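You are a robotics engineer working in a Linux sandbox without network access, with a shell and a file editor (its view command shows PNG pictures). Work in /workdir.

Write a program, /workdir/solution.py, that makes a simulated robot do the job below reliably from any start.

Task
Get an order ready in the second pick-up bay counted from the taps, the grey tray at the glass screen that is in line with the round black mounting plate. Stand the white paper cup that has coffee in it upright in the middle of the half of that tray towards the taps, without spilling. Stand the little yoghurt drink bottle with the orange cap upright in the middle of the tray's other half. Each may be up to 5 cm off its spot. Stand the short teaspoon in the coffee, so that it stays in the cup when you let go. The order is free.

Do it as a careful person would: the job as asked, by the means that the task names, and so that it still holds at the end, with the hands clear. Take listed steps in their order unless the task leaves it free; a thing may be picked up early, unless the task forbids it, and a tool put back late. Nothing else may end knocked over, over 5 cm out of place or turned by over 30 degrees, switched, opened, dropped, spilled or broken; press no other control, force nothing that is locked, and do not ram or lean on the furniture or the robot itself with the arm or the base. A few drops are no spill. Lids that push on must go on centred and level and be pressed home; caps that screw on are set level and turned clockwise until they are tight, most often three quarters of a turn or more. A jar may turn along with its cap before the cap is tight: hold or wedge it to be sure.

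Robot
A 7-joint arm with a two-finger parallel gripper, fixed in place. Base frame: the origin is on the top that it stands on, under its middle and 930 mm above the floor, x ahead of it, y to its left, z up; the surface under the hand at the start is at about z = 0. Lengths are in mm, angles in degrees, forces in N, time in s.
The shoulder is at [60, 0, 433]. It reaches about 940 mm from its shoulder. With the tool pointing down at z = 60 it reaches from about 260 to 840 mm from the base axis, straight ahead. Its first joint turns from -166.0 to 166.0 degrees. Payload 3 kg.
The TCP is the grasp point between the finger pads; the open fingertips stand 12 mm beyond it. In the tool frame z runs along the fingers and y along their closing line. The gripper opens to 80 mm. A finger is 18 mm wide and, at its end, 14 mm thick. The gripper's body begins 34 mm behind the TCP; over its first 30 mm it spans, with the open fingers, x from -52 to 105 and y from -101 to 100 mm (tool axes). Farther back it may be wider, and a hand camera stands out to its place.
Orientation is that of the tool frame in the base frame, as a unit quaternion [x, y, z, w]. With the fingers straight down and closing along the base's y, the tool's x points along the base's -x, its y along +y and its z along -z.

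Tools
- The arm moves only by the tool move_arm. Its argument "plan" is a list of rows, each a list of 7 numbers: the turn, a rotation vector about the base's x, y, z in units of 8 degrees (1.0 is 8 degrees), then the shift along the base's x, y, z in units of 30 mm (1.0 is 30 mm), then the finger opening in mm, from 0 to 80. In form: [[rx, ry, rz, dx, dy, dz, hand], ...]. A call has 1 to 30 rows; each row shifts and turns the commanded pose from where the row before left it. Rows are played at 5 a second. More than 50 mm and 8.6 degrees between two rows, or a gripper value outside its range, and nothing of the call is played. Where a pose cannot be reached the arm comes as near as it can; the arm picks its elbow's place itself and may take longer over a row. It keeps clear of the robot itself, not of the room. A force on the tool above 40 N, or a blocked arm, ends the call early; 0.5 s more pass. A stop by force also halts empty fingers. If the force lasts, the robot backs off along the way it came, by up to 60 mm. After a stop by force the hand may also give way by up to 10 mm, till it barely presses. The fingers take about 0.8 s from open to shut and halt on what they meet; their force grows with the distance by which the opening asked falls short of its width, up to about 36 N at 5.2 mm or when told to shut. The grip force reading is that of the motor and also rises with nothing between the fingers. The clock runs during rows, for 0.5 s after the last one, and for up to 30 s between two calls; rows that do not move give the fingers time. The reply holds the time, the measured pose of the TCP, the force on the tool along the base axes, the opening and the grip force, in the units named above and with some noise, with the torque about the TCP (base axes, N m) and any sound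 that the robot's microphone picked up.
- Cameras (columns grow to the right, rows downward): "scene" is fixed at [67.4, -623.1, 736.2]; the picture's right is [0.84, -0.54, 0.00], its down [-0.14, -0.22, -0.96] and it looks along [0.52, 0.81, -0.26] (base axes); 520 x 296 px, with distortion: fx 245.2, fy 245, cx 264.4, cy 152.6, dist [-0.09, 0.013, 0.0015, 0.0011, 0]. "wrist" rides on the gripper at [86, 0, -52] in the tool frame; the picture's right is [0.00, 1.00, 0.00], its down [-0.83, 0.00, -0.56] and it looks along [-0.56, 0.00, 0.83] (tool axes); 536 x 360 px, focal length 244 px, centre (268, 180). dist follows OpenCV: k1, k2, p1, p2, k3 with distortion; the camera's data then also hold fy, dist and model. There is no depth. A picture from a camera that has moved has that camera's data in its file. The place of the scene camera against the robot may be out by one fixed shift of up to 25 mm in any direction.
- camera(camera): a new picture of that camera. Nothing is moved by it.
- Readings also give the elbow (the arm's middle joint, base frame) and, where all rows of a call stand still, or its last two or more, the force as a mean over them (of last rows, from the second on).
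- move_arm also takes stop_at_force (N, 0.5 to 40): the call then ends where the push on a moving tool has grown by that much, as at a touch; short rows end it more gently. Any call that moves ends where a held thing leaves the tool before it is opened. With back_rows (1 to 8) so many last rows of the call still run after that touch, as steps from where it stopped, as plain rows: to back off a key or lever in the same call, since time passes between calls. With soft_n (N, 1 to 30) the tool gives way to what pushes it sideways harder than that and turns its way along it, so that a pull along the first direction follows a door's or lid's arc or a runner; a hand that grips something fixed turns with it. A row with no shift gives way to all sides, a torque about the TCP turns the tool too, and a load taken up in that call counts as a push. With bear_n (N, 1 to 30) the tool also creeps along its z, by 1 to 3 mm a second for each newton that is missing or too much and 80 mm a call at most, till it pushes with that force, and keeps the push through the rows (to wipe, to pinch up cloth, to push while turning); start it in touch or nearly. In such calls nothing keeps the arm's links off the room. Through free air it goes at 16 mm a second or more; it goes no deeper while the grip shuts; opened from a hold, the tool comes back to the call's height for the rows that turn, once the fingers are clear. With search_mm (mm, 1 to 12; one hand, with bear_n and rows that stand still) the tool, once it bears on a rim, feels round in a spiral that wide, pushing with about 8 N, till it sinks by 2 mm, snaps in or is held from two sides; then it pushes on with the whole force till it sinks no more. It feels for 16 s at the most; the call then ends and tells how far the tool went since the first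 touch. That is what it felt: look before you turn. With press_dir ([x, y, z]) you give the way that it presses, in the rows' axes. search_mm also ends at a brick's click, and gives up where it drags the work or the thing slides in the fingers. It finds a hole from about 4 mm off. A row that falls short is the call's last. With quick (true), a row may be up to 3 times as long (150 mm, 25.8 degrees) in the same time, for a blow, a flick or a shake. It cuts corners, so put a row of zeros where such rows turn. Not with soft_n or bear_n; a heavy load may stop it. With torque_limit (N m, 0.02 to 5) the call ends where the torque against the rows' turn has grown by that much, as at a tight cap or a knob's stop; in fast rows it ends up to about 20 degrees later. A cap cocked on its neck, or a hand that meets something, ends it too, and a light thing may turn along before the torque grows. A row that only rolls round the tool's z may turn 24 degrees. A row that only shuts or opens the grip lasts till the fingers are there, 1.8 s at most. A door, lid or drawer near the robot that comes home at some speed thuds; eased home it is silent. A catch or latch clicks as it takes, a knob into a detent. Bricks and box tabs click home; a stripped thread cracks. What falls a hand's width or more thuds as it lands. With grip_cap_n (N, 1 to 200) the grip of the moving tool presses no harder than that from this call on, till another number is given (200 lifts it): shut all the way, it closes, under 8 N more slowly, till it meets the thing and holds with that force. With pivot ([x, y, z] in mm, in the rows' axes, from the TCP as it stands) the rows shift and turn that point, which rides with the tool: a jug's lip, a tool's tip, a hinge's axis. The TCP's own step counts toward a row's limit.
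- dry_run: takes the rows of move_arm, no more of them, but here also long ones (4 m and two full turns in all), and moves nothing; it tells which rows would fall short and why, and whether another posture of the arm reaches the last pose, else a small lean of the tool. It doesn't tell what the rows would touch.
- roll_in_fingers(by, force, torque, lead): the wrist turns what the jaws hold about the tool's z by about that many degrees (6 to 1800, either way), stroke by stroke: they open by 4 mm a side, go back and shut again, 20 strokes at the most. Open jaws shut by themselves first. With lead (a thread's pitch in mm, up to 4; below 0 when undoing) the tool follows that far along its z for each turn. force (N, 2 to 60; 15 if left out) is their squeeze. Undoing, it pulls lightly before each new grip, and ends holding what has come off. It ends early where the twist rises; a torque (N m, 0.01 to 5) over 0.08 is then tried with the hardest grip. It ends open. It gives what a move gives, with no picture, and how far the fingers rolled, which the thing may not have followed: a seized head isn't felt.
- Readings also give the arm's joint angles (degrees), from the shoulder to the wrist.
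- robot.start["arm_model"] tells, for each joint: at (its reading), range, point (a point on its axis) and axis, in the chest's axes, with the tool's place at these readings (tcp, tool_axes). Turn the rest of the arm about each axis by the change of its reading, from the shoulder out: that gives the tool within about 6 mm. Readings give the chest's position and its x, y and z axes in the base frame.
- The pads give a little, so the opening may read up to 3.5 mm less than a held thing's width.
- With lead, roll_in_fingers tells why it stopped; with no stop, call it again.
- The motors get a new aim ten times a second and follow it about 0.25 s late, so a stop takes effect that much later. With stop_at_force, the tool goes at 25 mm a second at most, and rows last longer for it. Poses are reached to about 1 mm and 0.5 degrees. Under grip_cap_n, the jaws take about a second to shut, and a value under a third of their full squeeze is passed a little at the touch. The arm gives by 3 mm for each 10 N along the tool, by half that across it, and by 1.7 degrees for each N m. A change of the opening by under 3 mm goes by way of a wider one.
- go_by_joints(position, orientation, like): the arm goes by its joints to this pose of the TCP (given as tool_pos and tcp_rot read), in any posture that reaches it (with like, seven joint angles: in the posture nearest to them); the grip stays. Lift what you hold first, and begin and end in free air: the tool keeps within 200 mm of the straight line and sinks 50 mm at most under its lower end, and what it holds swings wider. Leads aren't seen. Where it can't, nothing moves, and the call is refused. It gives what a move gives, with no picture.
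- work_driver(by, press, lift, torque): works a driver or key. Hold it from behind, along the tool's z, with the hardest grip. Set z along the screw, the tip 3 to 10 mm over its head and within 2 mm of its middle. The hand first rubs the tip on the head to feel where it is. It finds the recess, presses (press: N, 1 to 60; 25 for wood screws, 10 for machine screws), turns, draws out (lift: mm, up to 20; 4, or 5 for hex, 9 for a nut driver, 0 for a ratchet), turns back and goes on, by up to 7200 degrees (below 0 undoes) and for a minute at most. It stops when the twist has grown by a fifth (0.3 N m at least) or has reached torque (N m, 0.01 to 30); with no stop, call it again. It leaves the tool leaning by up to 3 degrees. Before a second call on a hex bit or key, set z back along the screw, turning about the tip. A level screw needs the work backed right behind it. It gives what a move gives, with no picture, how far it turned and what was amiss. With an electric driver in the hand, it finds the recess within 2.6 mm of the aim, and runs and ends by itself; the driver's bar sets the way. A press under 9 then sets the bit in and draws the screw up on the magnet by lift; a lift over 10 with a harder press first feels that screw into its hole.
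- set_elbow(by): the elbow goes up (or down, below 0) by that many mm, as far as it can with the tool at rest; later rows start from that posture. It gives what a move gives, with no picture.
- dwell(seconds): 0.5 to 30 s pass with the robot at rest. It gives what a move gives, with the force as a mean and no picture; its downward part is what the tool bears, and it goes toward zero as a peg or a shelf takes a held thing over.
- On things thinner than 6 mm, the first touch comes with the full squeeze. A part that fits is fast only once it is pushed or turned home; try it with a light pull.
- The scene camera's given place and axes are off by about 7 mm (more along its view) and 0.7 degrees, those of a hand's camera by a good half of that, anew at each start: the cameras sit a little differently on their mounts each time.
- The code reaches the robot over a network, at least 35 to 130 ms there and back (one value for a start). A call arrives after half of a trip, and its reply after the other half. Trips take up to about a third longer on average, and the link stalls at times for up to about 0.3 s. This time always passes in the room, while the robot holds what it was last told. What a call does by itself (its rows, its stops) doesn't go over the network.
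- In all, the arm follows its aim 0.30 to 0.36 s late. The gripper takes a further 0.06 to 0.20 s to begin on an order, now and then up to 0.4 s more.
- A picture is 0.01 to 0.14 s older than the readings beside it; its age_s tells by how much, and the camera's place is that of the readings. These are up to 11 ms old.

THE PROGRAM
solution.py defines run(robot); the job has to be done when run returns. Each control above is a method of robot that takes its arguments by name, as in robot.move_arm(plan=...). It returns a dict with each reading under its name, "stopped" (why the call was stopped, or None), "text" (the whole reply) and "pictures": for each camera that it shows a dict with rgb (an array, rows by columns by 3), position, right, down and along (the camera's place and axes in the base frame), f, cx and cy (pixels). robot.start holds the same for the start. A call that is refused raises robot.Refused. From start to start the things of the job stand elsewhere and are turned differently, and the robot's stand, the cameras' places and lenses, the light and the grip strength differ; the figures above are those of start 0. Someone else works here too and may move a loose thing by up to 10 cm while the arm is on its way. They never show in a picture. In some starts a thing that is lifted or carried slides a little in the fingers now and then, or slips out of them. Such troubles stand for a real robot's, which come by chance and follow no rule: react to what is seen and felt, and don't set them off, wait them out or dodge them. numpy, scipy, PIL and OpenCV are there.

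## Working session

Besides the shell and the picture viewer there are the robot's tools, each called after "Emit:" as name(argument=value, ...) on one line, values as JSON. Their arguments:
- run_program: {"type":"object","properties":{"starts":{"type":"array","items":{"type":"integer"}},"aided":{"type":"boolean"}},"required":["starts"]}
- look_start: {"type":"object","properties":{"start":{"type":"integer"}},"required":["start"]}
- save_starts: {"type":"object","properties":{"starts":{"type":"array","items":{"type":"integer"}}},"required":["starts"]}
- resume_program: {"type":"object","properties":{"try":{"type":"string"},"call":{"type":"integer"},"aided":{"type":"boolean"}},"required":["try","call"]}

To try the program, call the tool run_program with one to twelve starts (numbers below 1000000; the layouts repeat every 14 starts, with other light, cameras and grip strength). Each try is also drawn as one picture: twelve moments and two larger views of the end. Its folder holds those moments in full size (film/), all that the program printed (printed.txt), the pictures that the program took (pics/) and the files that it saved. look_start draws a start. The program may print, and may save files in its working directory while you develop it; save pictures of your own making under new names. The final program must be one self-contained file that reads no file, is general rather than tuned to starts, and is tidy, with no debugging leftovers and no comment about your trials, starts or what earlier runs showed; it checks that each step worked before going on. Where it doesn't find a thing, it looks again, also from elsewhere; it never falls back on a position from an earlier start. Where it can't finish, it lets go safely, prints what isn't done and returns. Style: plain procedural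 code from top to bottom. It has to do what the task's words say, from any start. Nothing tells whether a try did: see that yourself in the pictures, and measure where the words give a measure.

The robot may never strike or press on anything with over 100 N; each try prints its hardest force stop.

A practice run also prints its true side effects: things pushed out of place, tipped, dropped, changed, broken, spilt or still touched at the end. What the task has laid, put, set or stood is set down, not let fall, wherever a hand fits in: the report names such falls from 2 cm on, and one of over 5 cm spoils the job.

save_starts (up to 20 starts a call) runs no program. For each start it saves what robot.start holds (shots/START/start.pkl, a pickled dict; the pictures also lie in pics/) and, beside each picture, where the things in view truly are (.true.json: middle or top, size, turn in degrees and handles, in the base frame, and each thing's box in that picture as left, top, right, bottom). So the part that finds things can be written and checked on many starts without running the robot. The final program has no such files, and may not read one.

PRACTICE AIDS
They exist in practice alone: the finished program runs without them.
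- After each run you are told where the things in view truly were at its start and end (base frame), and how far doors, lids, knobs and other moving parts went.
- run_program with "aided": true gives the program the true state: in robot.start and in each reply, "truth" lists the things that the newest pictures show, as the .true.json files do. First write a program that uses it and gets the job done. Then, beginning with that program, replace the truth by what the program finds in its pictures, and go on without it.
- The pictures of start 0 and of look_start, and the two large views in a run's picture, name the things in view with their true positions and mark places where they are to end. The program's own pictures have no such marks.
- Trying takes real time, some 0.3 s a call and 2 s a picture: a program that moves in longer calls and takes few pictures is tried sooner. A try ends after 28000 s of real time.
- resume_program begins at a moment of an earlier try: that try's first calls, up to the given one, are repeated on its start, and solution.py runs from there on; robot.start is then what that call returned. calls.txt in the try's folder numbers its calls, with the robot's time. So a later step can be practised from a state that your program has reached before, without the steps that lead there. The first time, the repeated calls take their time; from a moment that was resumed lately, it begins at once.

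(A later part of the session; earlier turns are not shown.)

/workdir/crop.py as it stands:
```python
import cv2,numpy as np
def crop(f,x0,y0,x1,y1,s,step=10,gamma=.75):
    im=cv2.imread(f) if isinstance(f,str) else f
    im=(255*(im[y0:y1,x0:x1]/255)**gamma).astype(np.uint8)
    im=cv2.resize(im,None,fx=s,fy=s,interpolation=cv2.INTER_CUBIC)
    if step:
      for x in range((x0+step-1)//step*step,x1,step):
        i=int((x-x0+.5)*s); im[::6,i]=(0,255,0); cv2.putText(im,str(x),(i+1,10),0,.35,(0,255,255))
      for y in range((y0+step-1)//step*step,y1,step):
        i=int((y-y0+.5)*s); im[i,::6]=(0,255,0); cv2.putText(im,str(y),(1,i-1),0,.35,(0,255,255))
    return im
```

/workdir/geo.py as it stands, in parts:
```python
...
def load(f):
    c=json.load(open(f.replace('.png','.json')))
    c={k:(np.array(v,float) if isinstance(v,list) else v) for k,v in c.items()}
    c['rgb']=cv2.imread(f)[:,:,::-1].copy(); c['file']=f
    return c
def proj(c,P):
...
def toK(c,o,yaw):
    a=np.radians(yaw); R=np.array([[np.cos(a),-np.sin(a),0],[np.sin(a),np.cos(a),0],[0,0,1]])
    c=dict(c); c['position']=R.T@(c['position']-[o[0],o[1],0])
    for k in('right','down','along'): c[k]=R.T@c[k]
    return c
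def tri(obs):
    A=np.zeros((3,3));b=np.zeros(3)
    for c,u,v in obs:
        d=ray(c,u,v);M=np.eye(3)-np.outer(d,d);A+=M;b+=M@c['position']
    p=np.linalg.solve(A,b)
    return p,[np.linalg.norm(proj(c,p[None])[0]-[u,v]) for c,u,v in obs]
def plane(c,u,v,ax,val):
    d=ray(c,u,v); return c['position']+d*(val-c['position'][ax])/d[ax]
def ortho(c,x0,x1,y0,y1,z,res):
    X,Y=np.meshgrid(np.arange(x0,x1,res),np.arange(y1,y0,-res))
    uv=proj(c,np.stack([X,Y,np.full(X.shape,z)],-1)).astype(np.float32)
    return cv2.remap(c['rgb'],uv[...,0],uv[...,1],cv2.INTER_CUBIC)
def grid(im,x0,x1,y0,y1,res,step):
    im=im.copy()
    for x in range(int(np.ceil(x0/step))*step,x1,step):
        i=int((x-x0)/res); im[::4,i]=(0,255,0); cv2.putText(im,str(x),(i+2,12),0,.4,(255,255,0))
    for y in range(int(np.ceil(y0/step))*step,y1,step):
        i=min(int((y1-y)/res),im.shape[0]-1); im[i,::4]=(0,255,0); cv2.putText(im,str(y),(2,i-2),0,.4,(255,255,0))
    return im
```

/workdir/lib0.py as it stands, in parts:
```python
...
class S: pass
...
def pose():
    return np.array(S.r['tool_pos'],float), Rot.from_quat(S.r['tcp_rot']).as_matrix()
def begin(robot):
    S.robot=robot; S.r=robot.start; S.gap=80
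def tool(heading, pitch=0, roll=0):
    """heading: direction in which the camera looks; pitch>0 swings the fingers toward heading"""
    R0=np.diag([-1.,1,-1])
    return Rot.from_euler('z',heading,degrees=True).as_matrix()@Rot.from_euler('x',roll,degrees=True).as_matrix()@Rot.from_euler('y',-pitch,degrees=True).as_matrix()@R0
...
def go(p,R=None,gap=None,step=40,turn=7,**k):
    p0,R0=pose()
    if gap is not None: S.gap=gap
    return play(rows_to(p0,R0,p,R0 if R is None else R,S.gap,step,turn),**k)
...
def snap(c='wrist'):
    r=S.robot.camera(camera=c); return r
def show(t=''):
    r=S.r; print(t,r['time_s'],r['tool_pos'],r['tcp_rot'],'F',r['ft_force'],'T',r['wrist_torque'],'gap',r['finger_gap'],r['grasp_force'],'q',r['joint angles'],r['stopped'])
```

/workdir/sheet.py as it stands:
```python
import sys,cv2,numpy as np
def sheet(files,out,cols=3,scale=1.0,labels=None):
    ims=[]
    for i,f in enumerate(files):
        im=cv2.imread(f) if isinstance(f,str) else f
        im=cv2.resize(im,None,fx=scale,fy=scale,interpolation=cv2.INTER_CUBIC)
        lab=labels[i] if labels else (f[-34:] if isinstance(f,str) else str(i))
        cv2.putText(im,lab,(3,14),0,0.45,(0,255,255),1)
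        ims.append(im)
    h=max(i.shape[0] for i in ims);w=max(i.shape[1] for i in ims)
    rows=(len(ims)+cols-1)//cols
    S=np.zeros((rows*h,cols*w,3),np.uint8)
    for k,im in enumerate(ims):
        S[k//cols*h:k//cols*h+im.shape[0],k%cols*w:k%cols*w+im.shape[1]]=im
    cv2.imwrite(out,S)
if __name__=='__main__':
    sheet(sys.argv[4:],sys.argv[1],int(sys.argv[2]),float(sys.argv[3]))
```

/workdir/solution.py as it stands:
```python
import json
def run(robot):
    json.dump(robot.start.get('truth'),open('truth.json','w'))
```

View /workdir/tmp/s.png

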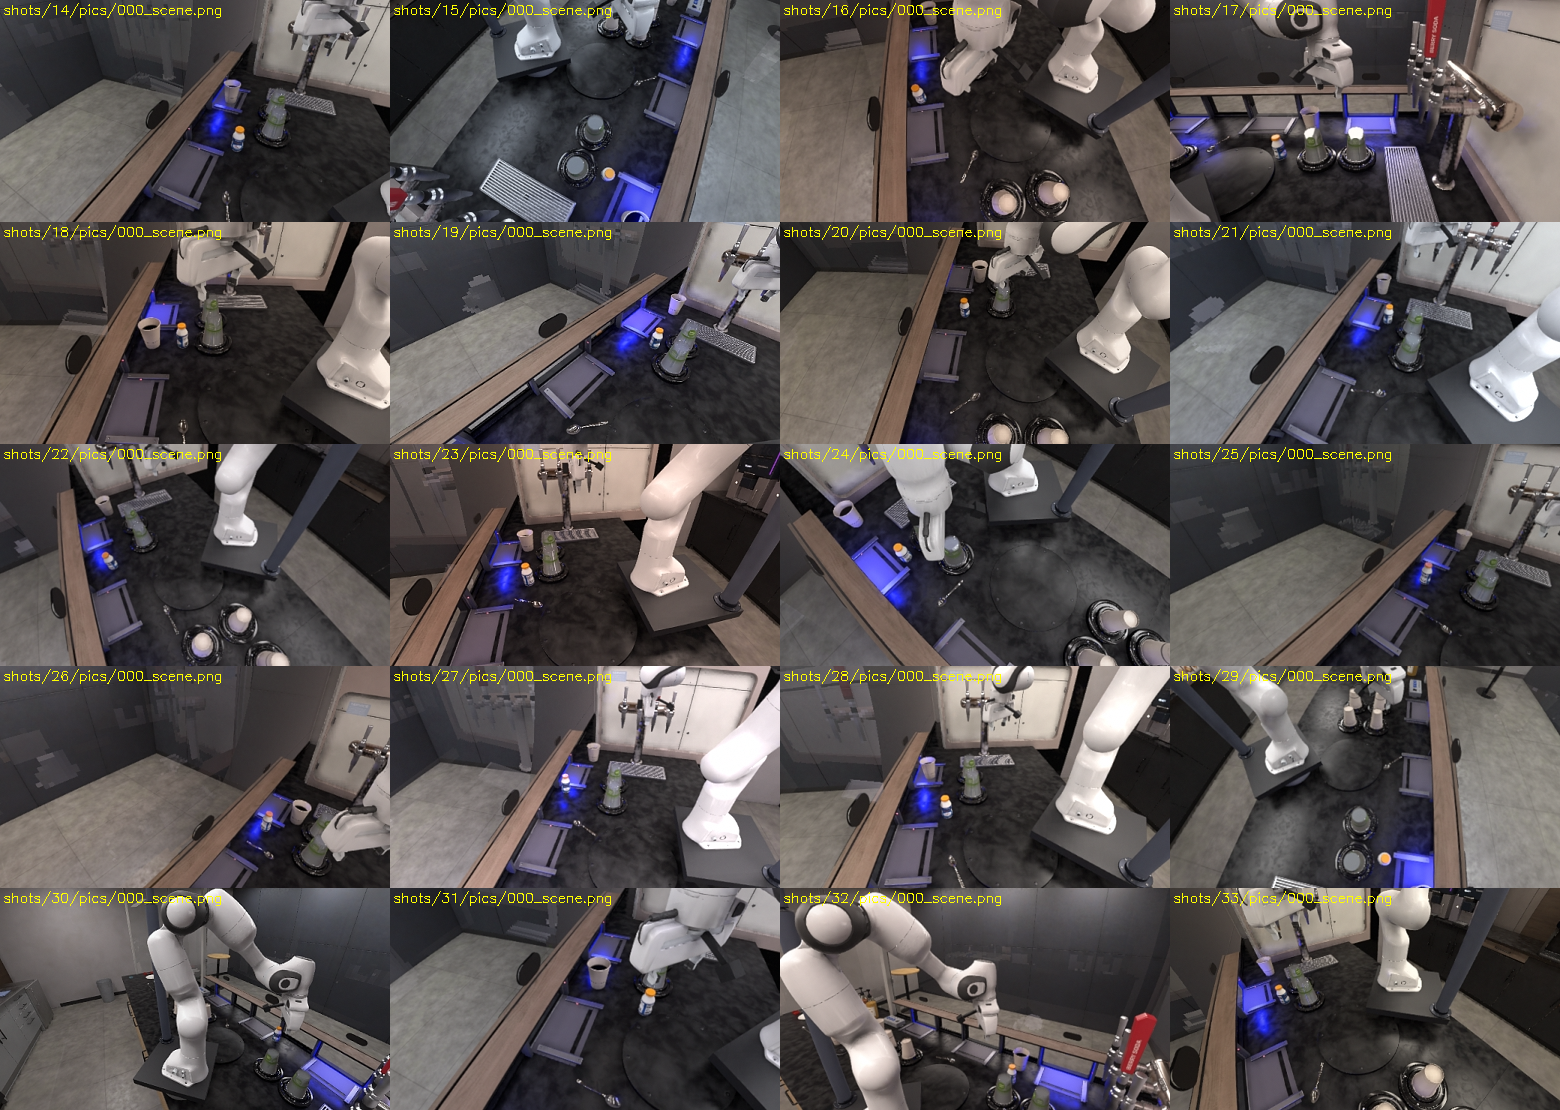

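Emit:
save_starts(starts=[36,37,38,41,42,50,51,52,55,56,64,65,66,69,70,78,79,80,83,84])

```text
shots/36: start.pkl, pics/000_scene.true.json, pics/000_wrist.true.json
shots/37: start.pkl, 
shots/38: start.pkl, 
shots/41: start.pkl, pics/000_scene.true.json, pics/000_wrist.true.json
shots/42: start.pkl, 
shots/50: start.pkl, 
shots/51: start.pkl, 
shots/52: start.pkl, 
shots/55: start.pkl, 
shots/56: start.pkl, 
shots/64: start.pkl, pics/000_scene.true.json, pics/000_wrist.true.json
shots/65: start.pkl, 
shots/66: start.pkl, 
shots/69: start.pkl, pics/000_scene.true.json, pics/000_wrist.true.json
shots/70: start.pkl, pics/000_scene.true.json, pics/000_wrist.true.json
shots/78: start.pkl, pics/000_scene.true.json, pics/000_wrist.true.json
shots/79: start.pkl, 
shots/80: start.pkl, 
shots/83: start.pkl, pics/000_scene.true.json, pics/000_wrist.true.json
shots/84: start.pkl, pics/000_scene.true.json, pics/000_wrist.true.json
```

Emit:
save_starts(starts=[93,94,107,108,121,122,135,136,149,150,163,164])

```text
shots/93: start.pkl, 
shots/94: start.pkl, pics/000_scene.true.json, pics/000_wrist.true.json
shots/107: start.pkl, 
shots/108: start.pkl, 
shots/121: start.pkl, 
shots/122: start.pkl, 
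shots/135: start.pkl, 
shots/136: start.pkl, 
shots/149: start.pkl, pics/000_scene.true.json, pics/000_wrist.true.json
shots/150: start.pkl, 
shots/163: start.pkl, 
shots/164: start.pkl, 
```

```bash
cd /workdir; cat > truths.py <<'E'
import json,glob,numpy as np
np.set_printoptions(precision=0,suppress=True)
L={}
for f in sorted(glob.glob('shots/*/pics/000_scene.true.json'),key=lambda f:int(f.split('/')[1])%14):
    T=json.load(open(f))['things']; s=int(f.split('/')[1])
    b=[t for t in T if 'pick-up' in t['name']]
    if not b: continue
    b=b[0]; a=np.radians(b['yaw']-180); R=np.array([[np.cos(a),-np.sin(a)],[np.sin(a),np.cos(a)]])
    K=lambda p:R.T@(np.array(p[:2])-b['top'][:2])
    l=L.setdefault(s%14,dict(starts=[],o=b['top'][:2],yaw=b['yaw']-180,base=K([0,0]).tolist()))
    l['starts'].append(s)
    for t in T:
        for n,k in(('large paper cup','cup'),('yoghurt drink','bottle'),('teaspoon','spoon')):
            if t['name']==n:
                l[k]=K(t['centre']).tolist()+[t['centre'][2]]
                if k=='spoon': l['spoon_yaw']=t['yaw']-b['yaw']+180; l['spoon_tilt']=t['tilt']
        if t['name'] not in('large paper cup','yoghurt drink','teaspoon','lid','second pick-up bay'):
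            L.setdefault('other',{})[t['name']+str((K(t['centre'])/10).round())+str(t['centre'][2])]=(K(t['centre']),t.get('size'),t.get('foot_top_z'))
for k,v in L.pop('other').items(): print(k,v)
json.dump(L,open('layouts.json','w'))
for k,l in L.items(): print(k,l['starts'],'yaw',l['yaw'],*[f"{n} {np.array(l[n])}" for n in('base','cup','bottle','spoon','spoon_yaw','spoon_tilt') if n in l])
E
python3 truths.py
```

```text
small paper cup[-32. -27.]79.0 (array([-317., -273.]), [82.0, 82.0, 105.0], [26.0, 131.0])
second hatch shutter[0. 9.]79.0 (array([ 0., 87.]), None, None)
clear plastic cup[ 31. -26.]85.0 (array([ 311., -257.]), [88.0, 88.0, 118.0], [26.0, 144.0])
clear plastic cup[ 31. -26.]77.0 (array([ 311., -257.]), [88.0, 88.0, 118.0], [18.0, 136.0])
clear plastic cup[ 31. -26.]69.0 (array([ 311., -257.]), [88.0, 88.0, 118.0], [10.0, 128.0])
clear plastic cup[ 31. -26.]61.0 (array([ 311., -257.]), [88.0, 88.0, 118.0], [2.0, 120.0])
second hatch shutter[-0.  9.]79.0 (array([-1., 87.]), None, None)
clear plastic cup[ 48. -25.]85.0 (array([ 476., -251.]), [88.0, 88.0, 118.0], [26.0, 144.0])
clear plastic cup[ 48. -25.]77.0 (array([ 476., -251.]), [88.0, 88.0, 118.0], [18.0, 136.0])
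clear plastic cup[ 48. -25.]69.0 (array([ 476., -251.]), [88.0, 88.0, 118.0], [10.0, 128.0])
small paper cup[-32. -45.]79.0 (array([-315., -447.]), [82.0, 82.0, 105.0], [26.0, 131.0])
small paper cup[-32. -45.]71.0 (array([-315., -447.]), [82.0, 82.0, 105.0], [18.0, 123.0])
iced tea tap[ 66. -35.]464.0 (array([ 660., -345.]), None, None)
tap grate[ 66. -38.]18.0 (array([ 660., -378.]), [129.0, 356.0, 4.0], [16.0, 20.0])
tap drip pan[ 66. -38.]10.0 (array([ 660., -378.]), [137.0, 364.0, 20.0], [0.0, 20.0])
0 [84, 70] yaw -45.0 base [  29. -695.] cup [512.  -8.  59.] bottle [ 179. -132.   52.] spoon [ -96. -177.    7.] spoon_yaw 21.0 spoon_tilt 0
1 [15] yaw -135.0 base [  78. -695.] cup [556.   7.  59.] bottle [ 446. -135.   52.] spoon [ -50. -142.    7.] spoon_yaw -39.0 spoon_tilt 5
2 [2, 16] yaw -45.0 base [ 128. -695.] cup [714. -59.  55.] bottle [165.   7.  52.] spoon [-169. -170.    7.] spoon_yaw -35.0 spoon_tilt 0
3 [31] yaw -45.0 base [  29. -695.] cup [241. -36.  55.] bottle [ 155. -245.   52.] spoon [-184. -167.    7.] spoon_yaw -103.0 spoon_tilt 0
4 [18] yaw -45.0 base [  29. -695.] cup [303.   1.  55.] bottle [ 300. -129.   52.] spoon [-113. -165.    7.] spoon_yaw 8.0 spoon_tilt 0
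5 [33] yaw -45.0 base [  78. -695.] cup [ 759. -101.   55.] bottle [ 390. -142.   52.] spoon [-103. -152.    7.] spoon_yaw 146.0 spoon_tilt 0
6 [20] yaw -45.0 base [  29. -695.] cup [ 535. -120.   55.] bottle [245. -70.  52.] spoon [-210. -136.    7.] spoon_yaw -52.0 spoon_tilt 0
7 [7] yaw -45.0 base [ 228. -595.] cup [757.  -9.  55.] bottle [ 501. -116.   52.] spoon [ 101. -153.    7.] spoon_yaw -77.0 spoon_tilt 0
8 [64, 36, 78] yaw -45.0 base [  29. -695.] cup [-508. -276.   81.] bottle [240. -56.  52.] spoon [-161. -210.    7.] spoon_yaw -2.0 spoon_tilt 13
9 [149] yaw -90.0 base [  79. -695.] cup [ 563. -118.   55.] bottle [ 257. -148.   52.] spoon [ 134. -151.    7.] spoon_yaw 240.0 spoon_tilt 0
10 [94] yaw -45.0 base [ 329. -695.] cup [805. -77.  55.] bottle [ 469. -121.   52.] spoon [ 220. -136.    7.] spoon_yaw 89.0 spoon_tilt 0
11 [11] yaw -45.0 base [  29. -695.] cup [709. -81.  55.] bottle [262. -19.  52.] spoon [  71. -142.    9.] spoon_yaw -102.0 spoon_tilt 13
12 [26] yaw -45.0 base [  29. -695.] cup [ 514. -129.   55.] bottle [359. -19.  52.] spoon [218. -57.   7.] spoon_yaw -96.0 spoon_tilt 0
13 [83, 69, 41] yaw -90.0 base [ 129. -695.] cup [755. -75.  55.] bottle [377.  12.  52.] spoon [ 124. -156.    7.] spoon_yaw 65.0 spoon_tilt 0
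```

```bash
cd /workdir; sed -i "s/if t\['name'\]==n:/if t['name']==n and t['tilt']<90:/" truths.py; python3 truths.py | grep '^8'; cat shots/31/pics/000_scene.json; echo; cat >> lib0.py <<'E'
def setK():
    b=[t for t in S.robot.start['truth'] if 'pick-up' in t['name']][0]
    S.yaw=b['yaw']-180; S.Rk=Rot.from_euler('z',S.yaw,degrees=True).as_matrix(); S.o=np.array(b['top'][:2]+[0.])
def gk(p,R=None,gap=None,**k):
    return go(S.o+S.Rk@np.asarray(p,float),None if R is None else S.Rk@R,gap,**k)
def posek():
    p,R=pose(); return S.Rk.T@(p-S.o),S.Rk.T@R
LOG=[]
def shot(c='wrist'):
    r=snap(c); LOG.append((dict((k,v) for k,v in S.r.items() if k not in('pictures','truth')),r['pictures'][c],r.get('truth'))); pickle.dump(LOG,open('log.pkl','wb'))
def showk(t=''):
    r=S.r; p,R=posek(); print(t,r['time_s'],p,'F',r['ft_force'],'T',r['wrist_torque'],'gap',r['finger_gap'],r['grasp_force'],'q',r['joint angles'],r['stopped'])
E
cat > e2.py <<'E'
def run(robot):
    begin(robot); setK()
    for p,h,pt in [([0,-200,350],90,0),([-60,-120,150],90,20),([-60,-100,250],90,-15),([-100,-130,260],0,0),([-184,-130,250],90,0),([-184,-150,90],90,0),([-184,-167,70],0,0),([-150,-167,200],0,0),([100,-150,260],45,0),([240,-100,220],90,0),([200,-80,200],0,-10),([120,-120,250],0,20),([300,-150,300],0,20),([400,-130,350],0,30),([400,-300,400],0,30),([400,-450,400],0,30),([400,-450,550],0,10),([400,-200,550],0,10),([200,-300,450],0,0)]:
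        gk(p,tool(h,pt)); showk(); shot()
    c=robot.start['pictures']['scene']
    P=c['position']+330*c['along']; P[2]-=60
    look=np.degrees(np.arctan2(c['along'][1],c['along'][0]))
    for h,pt,ro in [(look,0,0),(look+90,0,0),(look+90,0,45),(look+90,0,-45),(look+180,0,0),(look+180,40,0),(look+135,0,0)]:
        go(P,tool(h,pt,ro)); show(); shot('scene')
E
cat lib0.py e2.py > solution.py
```

```text
8 [64, 36, 78] yaw -45.0 base [  29. -695.] cup [ 704. -125.   55.] bottle [240. -56.  52.] spoon [-161. -210.    7.] spoon_yaw -2.0 spoon_tilt 13
{"position": [69.8, 640.1, 558.9], "right": [-0.4467, -0.8947, 0.0], "down": [-0.6655, 0.3323, -0.6683], "along": [0.5979, -0.2986, -0.7439], "f": 263.4, "cx": 264.4, "cy": 152.6, "fy": 263.1, "dist": [-0.09, 0.013, 0.0015, 0.0011, 0], "model": "radial", "age_s": 0.1}
```

Emit:
run_program(starts=[31], aided=true)

```text
start 31: the program ran to its end; ended at 66 s after 52 calls; force stops 0; side effects: none; picture: runs/008_start31/film.png
truly, at the start (base frame, mm): large paper cup middle [616.0, 316.0, 55.0], turned 172.0 degrees; second pick-up bay top [471.0, 512.0, 4.0], turned 135.0 degrees; yoghurt drink middle [407.0, 229.0, 52.0], turned 32.0 degrees; teaspoon middle [223.0, 524.0, 7.0], turned -148.0 degrees; lid middle [407.0, 229.0, 102.0], turned 32.0 degrees; clear plastic cup middle [509.0, 110.0, 85.0], turned -135.0 degrees; clear plastic cup middle [509.0, 110.0, 77.0], turned -68.0 degrees; clear plastic cup middle [509.0, 110.0, 69.0], turned 0.0 degrees; clear plastic cup middle [509.0, 110.0, 61.0], turned 67.0 degrees; second hatch shutter middle [533.0, 573.0, 79.0], slid to 0.0 (shut 0.0, open 158.0)
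truly, at the end (base frame, mm): 
truly, parts that move: second hatch shutter slides from 0 (shut) to 158 (open) mm: 0 at the start, 0 to 0 on the way, 0 at the end; third hatch shutter slides from 0 (shut) to 158 (open) mm: 0 at the start, 0 to 0 on the way, 0 at the end; first hatch shutter slides from 0 (shut) to 158 (open) mm: 0 at the start, 0 to 0 on the way, 0 at the end; berry soda tap turns from 0 (shut) to 48 (open) degrees: -0 at the start, -0 to -0 on the way, -0 at the end; oat milk tap turns from 0 (shut) to 48 (open) degrees: 0 at the start, 0 to 0 on the way, 0 at the end; iced tea tap turns from 0 (shut) to 48 (open) degrees: 0 at the start, 0 to 0 on the way, 0 at the end; cold brew tap turns from 0 (shut) to 48 (open) degrees: 0 at the start, 0 to 0 on the way, 0 at the end
0.   221. ] F [-0.2, 0.4, 0.4] T [0.03, 0.0, 0.05] gap 80.3 0.0 q [45.2, 24.0, -17.1, 121.1, 11.6, 36.5, -24.7] None
 28.5 [198.6 -79.8 199.5] F [-0.5, 0.4, -0.5] T [0.02, 0.0, 0.0] gap 80.3 0.0 q [55.4, 30.6, -25.3, 115.6, 32.9, 43.6, 52.2] None
 30.4 [ 120.8 -119.   250.6] F [0.0, -0.8, 0.0] T [0.02, 0.01, -0.03] gap 80.3 0.0 q [95.5, 22.8, -51.6, 130.9, -3.6, 34.7, 94.4] None
 32.3 [ 301.9 -150.1  300.6] F [-0.3, -0.1, 0.7] T [0.06, -0.01, 0.03] gap 80.3 0.0 q [81.7, 16.7, -58.3, 131.2, -8.8, 33.2, 77.4] None
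 33.8 [ 399.5 -131.7  348.2] F [1.4, -0.5, -1.2] T [-0.01, 0.01, -0.02] gap 80.3 0.1 q [76.1, 24.0, -61.7, 121.5, -10.8, 33.5, 72.2] None
 35.8 [ 399.9 -298.2  399.9] F [-0.6, 0.1, -0.1] T [0.0, -0.02, 0.0] gap 80.3 0.0 q [135.4, 24.8, -128.8, 148.2, -8.3, 28.7, 58.9] None
 37.5 [ 399.4 -451.1  398.7] F [0.1, -1.2, -0.9] T [0.0, 0.01, 0.01] gap 80.3 0.1 q [137.8, 45.0, -140.0, 167.5, 20.2, 26.1, 23.2] None
 39.1 [ 399.7 -449.2  551.6] F [0.2, -0.3, -0.4] T [-0.02, 0.0, -0.03] gap 80.3 0.0 q [125.1, 45.7, -147.2, 137.0, 20.4, 74.4, 12.0] None
 41.5 [ 399.3 -200.5  550. ] F [0.8, -0.2, -0.1] T [0.02, 0.03, 0.03] gap 80.3 0.0 q [107.8, 21.6, -106.7, 107.5, 14.3, 72.3, 42.8] None
 43.8 [ 201.9 -300.   450. ] F [-0.1, 1.0, 0.4] T [-0.01, -0.01, 0.01] gap 80.3 0.2 q [147.3, 49.5, -132.0, 144.4, 35.4, 76.3, 38.9] None
 47.1 [266.2, 543.9, 252.5] [0.229, 0.973, -0.004, -0.003] F [0.1, -0.1, -0.6] T [0.0, 0.03, 0.0] gap 80.3 0.1 q [132.6, 48.1, -69.6, 116.0, 55.0, 58.8, 61.2] None
 50.6 [268.3, 539.6, 254.4] [-0.528, 0.849, 0.0, -0.004] F [0.0, 0.5, -0.1] T [-0.02, -0.02, 0.0] gap 80.3 0.1 q [124.5, 35.4, -58.6, 118.4, 40.9, 49.7, -21.7] None
 52.9 [266.9, 542.5, 254.2] [-0.485, 0.785, 0.328, -0.202] F [-0.8, -0.5, -0.3] T [0.01, 0.04, -0.01] gap 80.3 0.0 q [94.7, 31.6, -41.0, 114.3, 70.5, 74.0, -49.3] None
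 57.0 [266.7, 540.8, 253.2] [-0.485, 0.786, -0.326, 0.203] F [0.1, -1.3, 0.2] T [-0.01, 0.0, -0.01] gap 80.3 0.0 q [128.9, 42.3, -53.7, 113.1, -12.6, 53.6, 24.9] None
 60.9 [266.5, 541.4, 252.6] [0.974, -0.227, 0.0, -0.002] F [0.2, -0.7, -0.6] T [-0.01, -0.01, 0.01] gap 80.3 0.1 q [84.5, 20.2, -15.6, 121.0, 8.6, 39.5, -90.5] None
 63.0 [267.5, 541.9, 253.2] [0.915, -0.215, -0.333, -0.077] F [-0.6, -0.3, 0.4] T [0.01, -0.03, 0.02] gap 80.3 0.0 q [62.2, 23.6, -2.8, 116.5, 51.7, 56.8, -129.8] None
 65.7 [267.8, 542.0, 252.9] [0.81, -0.586, 0.002, 0.0] F [0.1, 0.2, -0.5] T [0.01, -0.02, 0.01] gap 80.3 0.0 q [90.9, 21.2, -22.3, 120.4, 12.0, 40.5, -47.3] None
```

```bash
cd /workdir; head -11 runs/008_start31/printed.txt | cut -c1-200; python3 sheet.py tmp/a.png 4 .8 $(ls runs/008_start31/pics/*wrist.png);  python3 sheet.py tmp/b.png 3 1 $(ls runs/008_start31/pics/*scene.png | tail -7)
```

```text
 2.1 [  -0.2 -199.8  349.5] F [0.6, 0.1, -0.6] T [0.01, 0.0, 0.01] gap 80.3 0.1 q [58.5, -8.7, -4.5, 141.5, -0.8, 47.4, 9.5] None
 4.2 [ -58.9 -120.   150.2] F [1.0, -0.4, -0.4] T [-0.02, 0.02, 0.01] gap 80.3 0.0 q [72.0, 29.7, -14.2, 137.0, -13.9, -5.9, 29.7] None
 6.3 [ -60.2 -101.8  249.4] F [0.3, 0.0, -1.4] T [-0.01, 0.01, -0.01] gap 80.3 0.1 q [52.5, 24.5, 5.4, 110.9, 1.3, 59.7, 12.0] None
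 9.8 [ -99.6 -129.5  261.1] F [0.0, -0.7, 0.0] T [-0.01, -0.03, -0.03] gap 80.3 0.1 q [68.3, 14.7, -5.1, 126.9, 1.7, 38.7, 107.5] None
 13.3 [-184.5 -129.2  250.5] F [0.4, 0.5, -0.2] T [-0.01, -0.01, -0.01] gap 80.3 0.0 q [62.2, 20.5, 8.9, 120.1, -4.8, 39.9, 29.0] None
 15.2 [-183.7 -149.3   90. ] F [-0.4, 0.5, -0.1] T [0.02, 0.01, -0.03] gap 80.3 0.1 q [65.3, 39.2, 5.6, 120.1, -9.7, 21.0, 33.6] None
 18.7 [-185.3 -167.2   69.2] F [-0.8, 1.4, 0.0] T [0.02, -0.01, 0.03] gap 80.3 0.1 q [84.6, 41.5, -9.3, 121.4, 19.8, 18.5, 104.1] None
 20.4 [-151.2 -165.3  199.9] F [0.2, -0.1, -0.1] T [0.0, 0.04, 0.04] gap 80.3 0.0 q [87.6, 21.4, -17.1, 129.9, 12.3, 30.4, 105.6] None
 22.7 [ 101.2 -152.2  260.6] F [0.2, 0.4, -0.9] T [0.03, 0.03, -0.01] gap 80.3 0.0 q [62.8, 8.5, -20.9, 137.1, 5.4, 34.8, 37.5] None
 25.0 [ 240.3 -100.   221. ] F [-0.2, 0.4, 0.4] T [0.03, 0.0, 0.05] gap 80.3 0.0 q [45.2, 24.0, -17.1, 121.1, 11.6, 36.5, -24.7] None
 28.5 [198.6 -79.8 199.5] F [-0.5, 0.4, -0.5] T [0.02, 0.0, 0.0] gap 80.3 0.0 q [55.4, 30.6, -25.3, 115.6, 32.9, 43.6, 52.2] None
```

View /workdir/tmp/a.png

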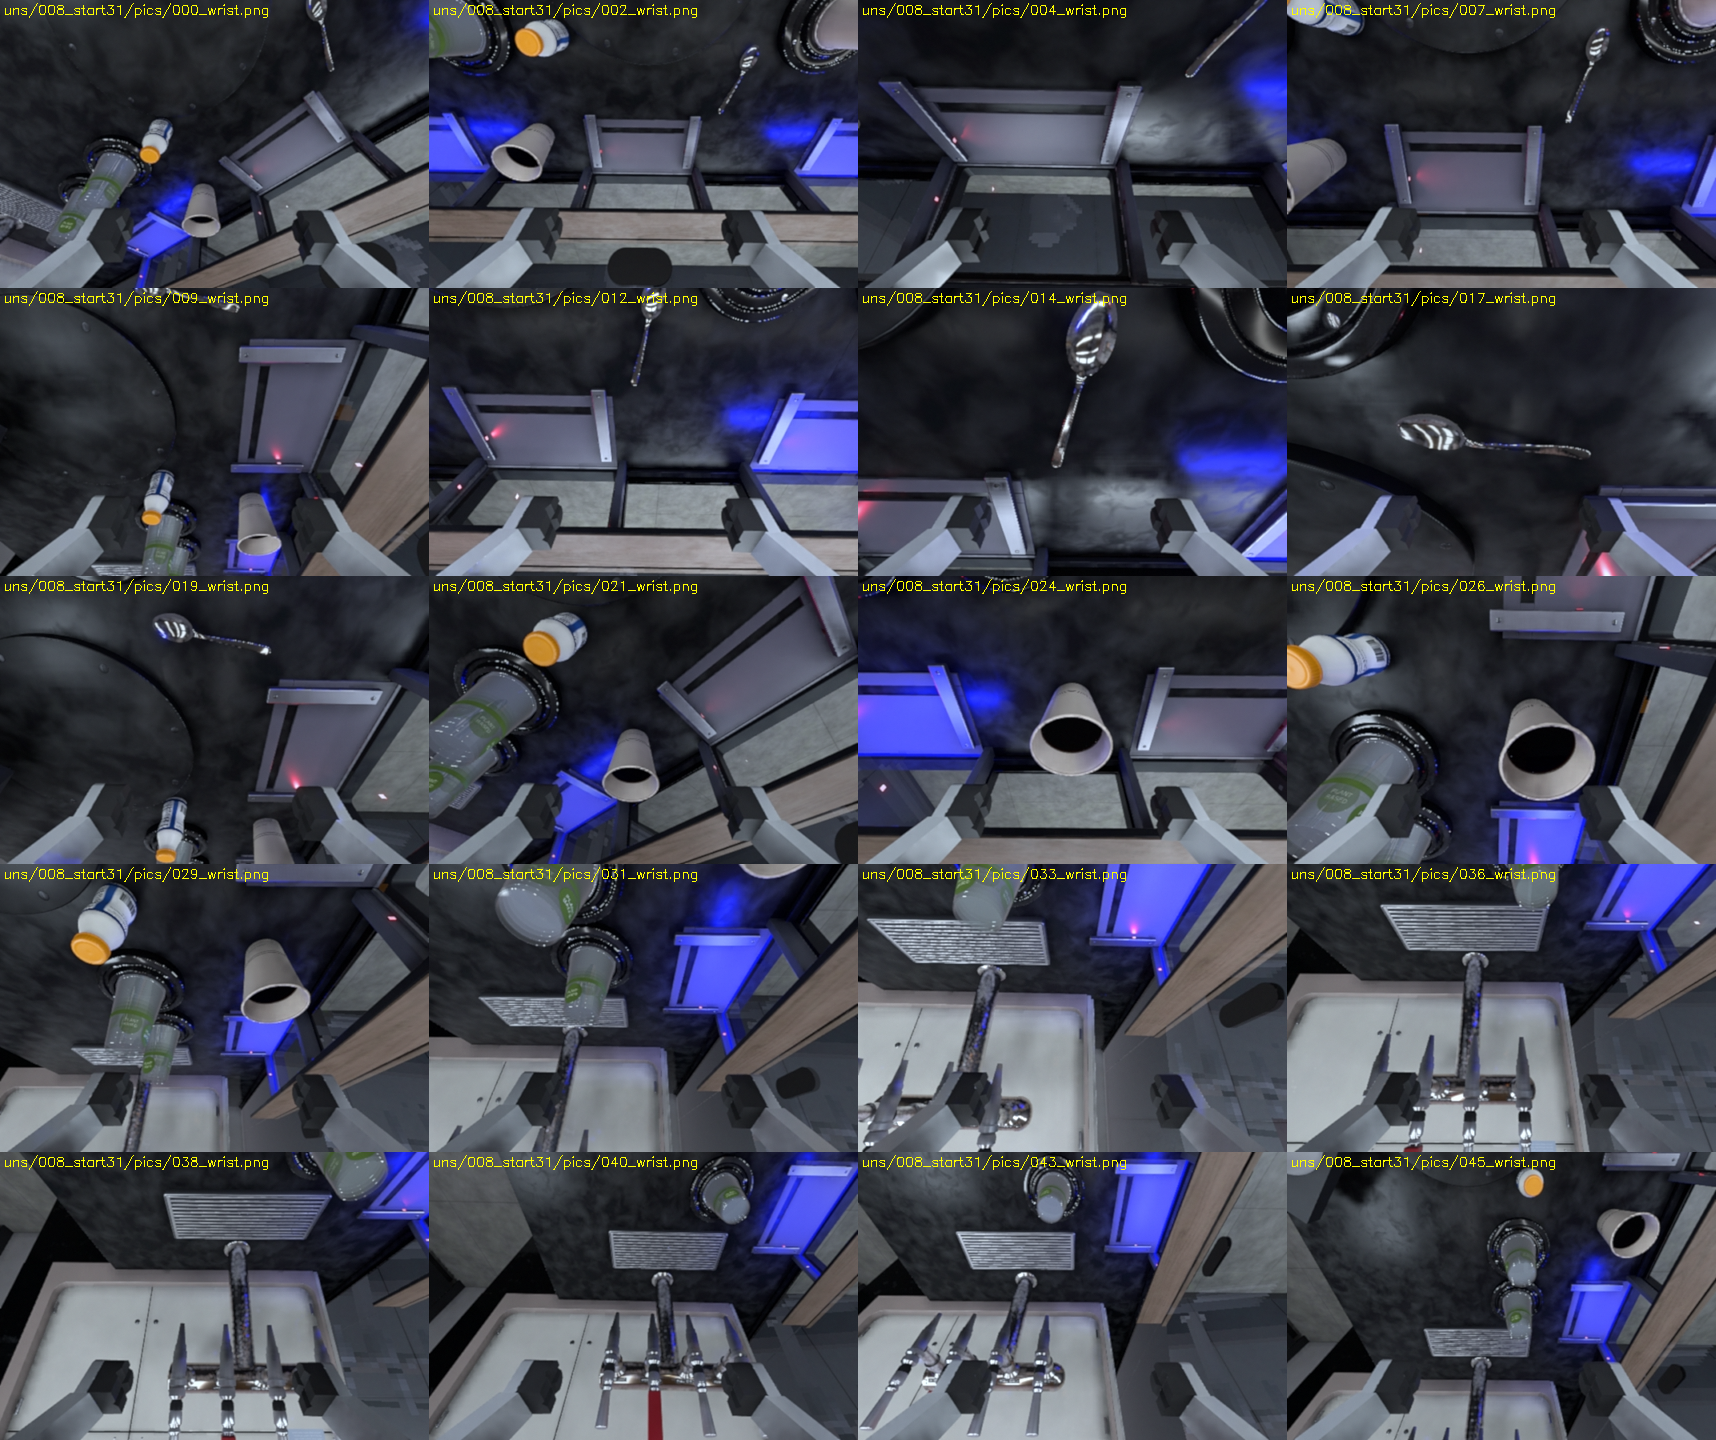

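View /workdir/tmp/b.png

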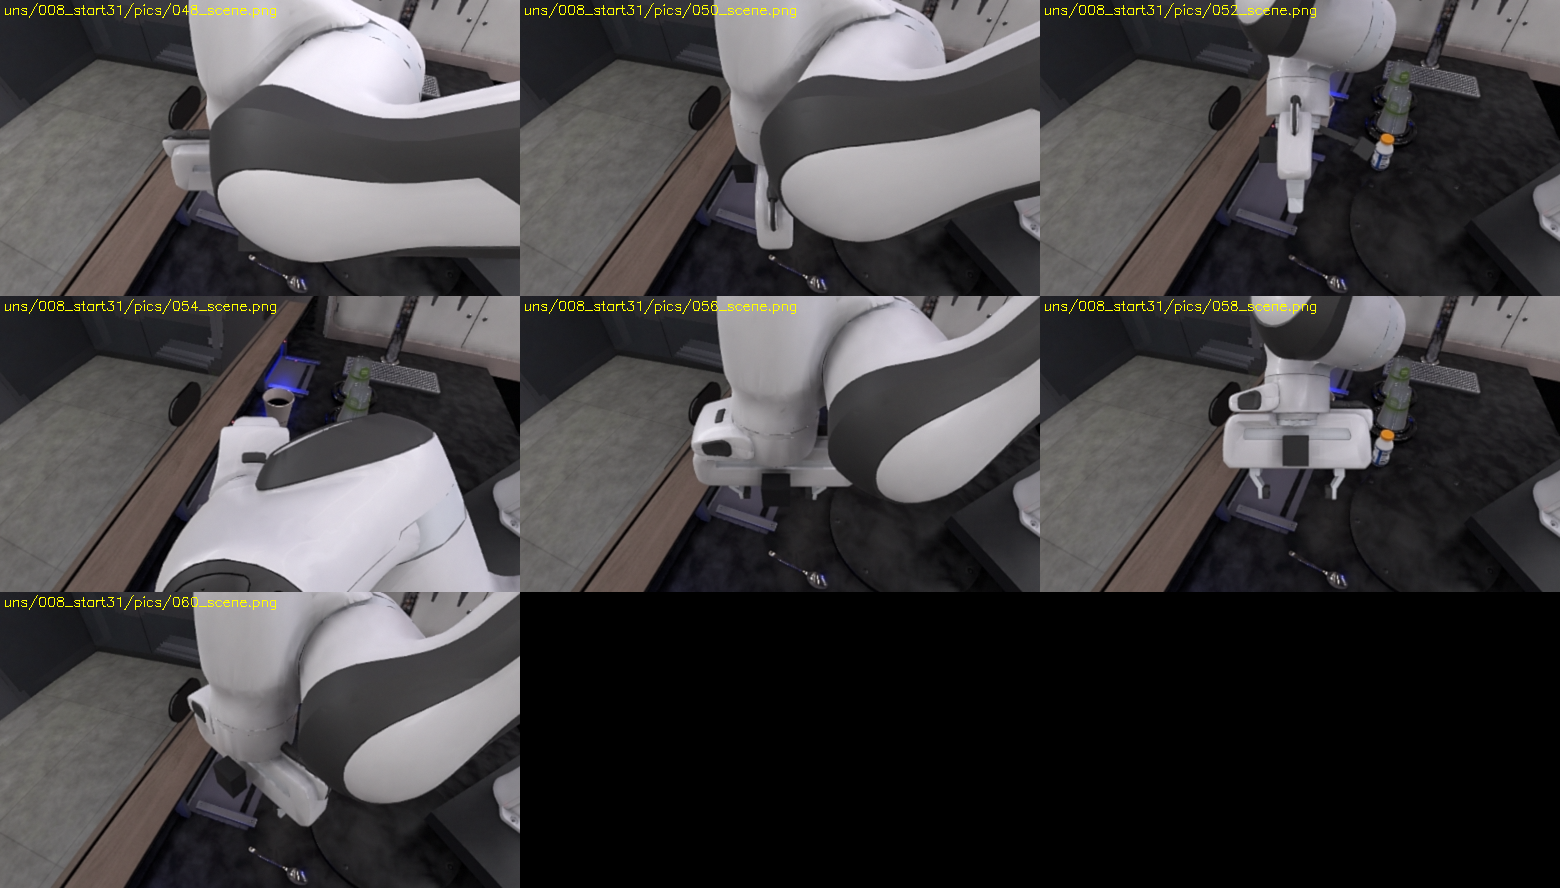

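```bash
cd /workdir; python3 - <<'E'
from geo import *
import pickle
from scipy.spatial.transform import Rotation as Rot
L=pickle.load(open('runs/008_start31/log.pkl','rb'))
def toT(r,c):
    R=Rot.from_quat(r['tcp_rot']).as_matrix(); c=dict(c); c['position']=R.T@(c['position']-np.array(r['tool_pos']))
    for k in('right','down','along'): c[k]=R.T@c[k]
    return c
out=[]
for i,ax,val in((21,1,0),(24,0,0)):
    r,c,_=L[i]; c=toT(r,c); print(c['position'])
    A,Z=np.meshgrid(np.arange(-150,150,.5),np.arange(-280,40,.5))
    P=np.stack([A,np.full(A.shape,val),Z],-1) if ax==1 else np.stack([np.full(A.shape,val),A,Z],-1)
    uv=proj(c,P).astype(np.float32); im=cv2.remap(c['rgb'],uv[...,0],uv[...,1],cv2.INTER_CUBIC)
    im=(255*(im/255)**.7).astype(np.uint8)
    out.append(grid(im[:,:],-150,150,-40,280,.5,20))
cv2.imwrite('tmp/a.png',np.hstack(out)[:,:,::-1])
seen={}
a=np.radians(-45); R=np.array([[np.cos(a),-np.sin(a)],[np.sin(a),np.cos(a)]])
for r,c,T in L:
    for t in T:
        if 'centre' in t:
            k=R.T@(np.array(t['centre'][:2])-[471,512]); seen[t['name'],round(k[0]),round(k[1])]={a:b for a,b in t.items() if a not in('name','box')}
for k,v in sorted(seen.items()): print(k,v['centre'][2],v.get('size'),v.get('foot_top_z'),v.get('handles'))
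E
```

```text
[  0.7 371.3 -57.9]
[-365.5    0.6  -92.5]
('berry soda tap', 661, -428) 517.0 None None [[636.0, -258.0, 568.0]]
('clear plastic cup', 311, -257) 61.0 [88.0, 88.0, 118.0] [2.0, 120.0] None
('cold brew tap', 661, -258) 464.0 None None [[756.0, -138.0, 491.0]]
('first hatch shutter', 535, 87) 79.0 None None None
('iced tea tap', 661, -346) 464.0 None None [[694.0, -200.0, 491.0]]
('large paper cup', 241, -36) 55.0 [90.0, 90.0, 109.0] [0.0, 109.0] None
('lid', 155, -245) 102.0 [34.0, 34.0, 10.0] [97.0, 107.0] None
('oat milk tap', 660, -509) 461.0 None None [[578.0, -315.0, 485.0]]
('second hatch shutter', 1, 87) 79.0 None None None
('teaspoon', -184, -167) 7.0 [140.0, 29.0, 14.0] [0.0, 14.0] [[239.0, 534.0, 7.0]]
('third hatch shutter', -537, 88) 79.0 None None None
('yoghurt drink', 155, -245) 52.0 [46.0, 46.0, 103.0] [0.0, 103.0] None
```

View /workdir/tmp/a.png

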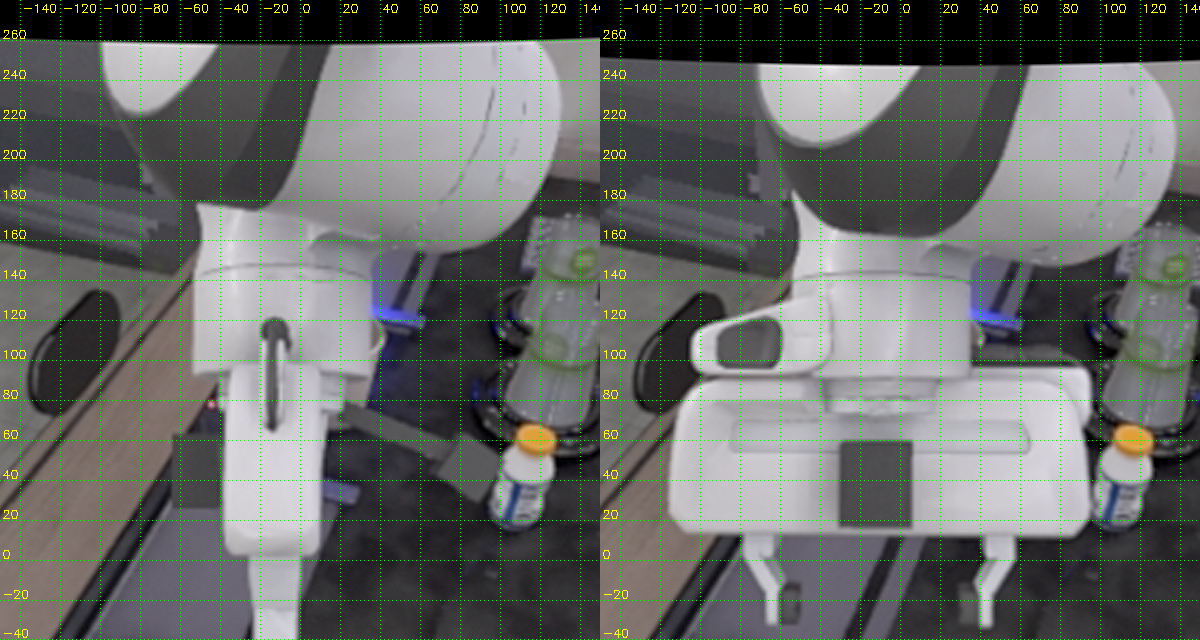

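```bash
cd /workdir; python3 - <<'E'
from geo import *
from crop import crop
cs={f[-13:-10]:toK(load(f),(471,512),-45) for f in sorted(glob.glob('runs/008_start31/pics/*wrist.png'))}
Y,Z=np.meshgrid(np.arange(-60,200,.5),np.arange(260,100,-.5))
tot=np.zeros(Y.shape)
for k in ['000','002','004','007','009','012','021','024','026','029','031','033','036','040','043','045']:
    c=cs[k]; acc=[];
    for x in np.arange(-300,740,20):
        uv=proj(c,np.stack([np.full(Y.shape,x),Y,Z],-1)).astype(np.float32)
        im=cv2.remap(c['rgb'].astype(np.float32),uv[...,0],uv[...,1],cv2.INTER_LINEAR,borderValue=(np.nan,)*3)
        acc.append(im[...,0])
    m=np.nanmedian(acc,0); m=np.log(m+10)
    g=np.hypot(cv2.Sobel(m,5,1,0),cv2.Sobel(m,5,0,1)); tot+=np.clip(np.nan_to_num(g),0,.5)
a=np.clip(tot/tot.max()*400,0,255).astype(np.uint8); a=cv2.resize(cv2.cvtColor(a,cv2.COLOR_GRAY2BGR),None,fx=2,fy=2)
a=grid(a,-60,200,100,260,.25,20)
b=np.hstack([crop(cs['036']['file'],130,170,350,360,2.3,20),crop(cs['043']['file'],50,170,270,360,2.3,20)])
S=np.zeros((a.shape[0]+b.shape[0],max(a.shape[1],b.shape[1]),3),np.uint8); S[:a.shape[0],:a.shape[1]]=a; S[a.shape[0]:,:b.shape[1]]=b
cv2.imwrite('tmp/a.png',S)
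E
```

```text
<stdin>:12: RuntimeWarning: All-NaN slice encountered
```

View /workdir/tmp/a.png

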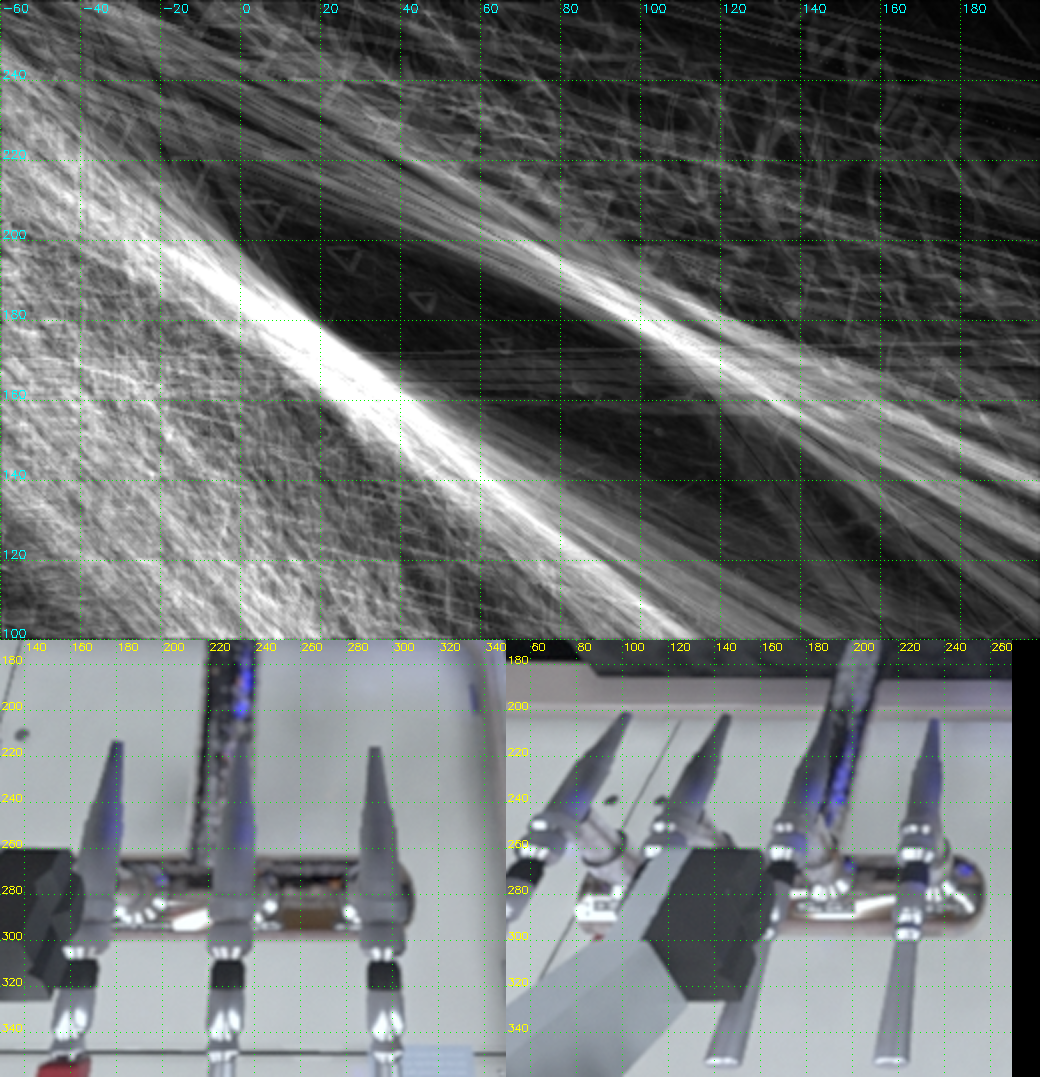

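```bash
cd /workdir; python3 - <<'E'
from geo import *
from crop import crop
cs={f[-13:-10]:toK(load(f),(471,512),-45) for f in sorted(glob.glob('runs/008_start31/pics/*wrist.png'))}
a,b=cs['036'],cs['043']
print('tip',tri([(a,293,216),(b,236,203)])); print('tip2',tri([(a,181,214),(b,146,202)])); print('barend',tri([(a,310,283),(b,258,279)]))
print('collar',tri([(a,296,306),(b,226,263)]))
print('top',plane(b,217,353,0,661), 'ledge end',plane(cs['043'],256,214,2,172))
def side(c,p,d,w,z0,z1,res):
    d=np.array(d,float); A,Z=np.meshgrid(np.arange(-w,w,res),np.arange(z1,z0,-res))
    P=np.array([p[0],p[1],0])+A[...,None]*d+Z[...,None]*[0,0,1]
    uv=proj(c,P).astype(np.float32); im=cv2.remap(c['rgb'],uv[...,0],uv[...,1],cv2.INTER_CUBIC)
    return grid((255*(im/255)**.7).astype(np.uint8),-w,w,z0,z1,res,20)
def top(c,p,w,z,res):
    im=ortho(c,p[0]-w,p[0]+w,p[1]-w,p[1]+w,z,res); return grid((255*(im/255)**.7).astype(np.uint8),-w,w,-w,w,res,20)
s=np.radians(-103); d=[np.cos(s),np.sin(s),0]
r1=[top(cs['026'],(241,-36),80,109,.4),top(cs['024'],(241,-36),80,109,.4),top(cs['026'],(241,-36),80,75,.4),top(cs['024'],(241,-36),80,75,.4)]
r2=[top(cs['014'],(-184,-167),80,7,.4),top(cs['017'],(-184,-167),80,7,.4),side(cs['017'],(-184,-167),d,80,-80,80,.4),side(cs['009'],(155,-245),[0,1,0],80,-30,130,.4)]
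cv2.imwrite('tmp/a.png',np.vstack([np.hstack(r1),np.hstack(r2)])[:,:,::-1])
E
```

```text
tip (array([ 650. , -260. ,  291.4]), [np.float64(0.3417014529360238), np.float64(0.24934273237759041)])
tip2 (array([ 650.9, -427.7,  287.4]), [np.float64(0.1444532349410162), np.float64(0.08859059156773699)])
barend (array([ 778.8, -221.2,  376.9]), [np.float64(0.4798920246312375), np.float64(0.4136277747703128)])
collar (array([ 646.7, -262.9,  410.7]), [np.float64(0.0919037192853306), np.float64(0.12119647305726328)])
top [ 661.  -262.4  519.2] ledge end [ 835.1 -233.3  172. ]
```

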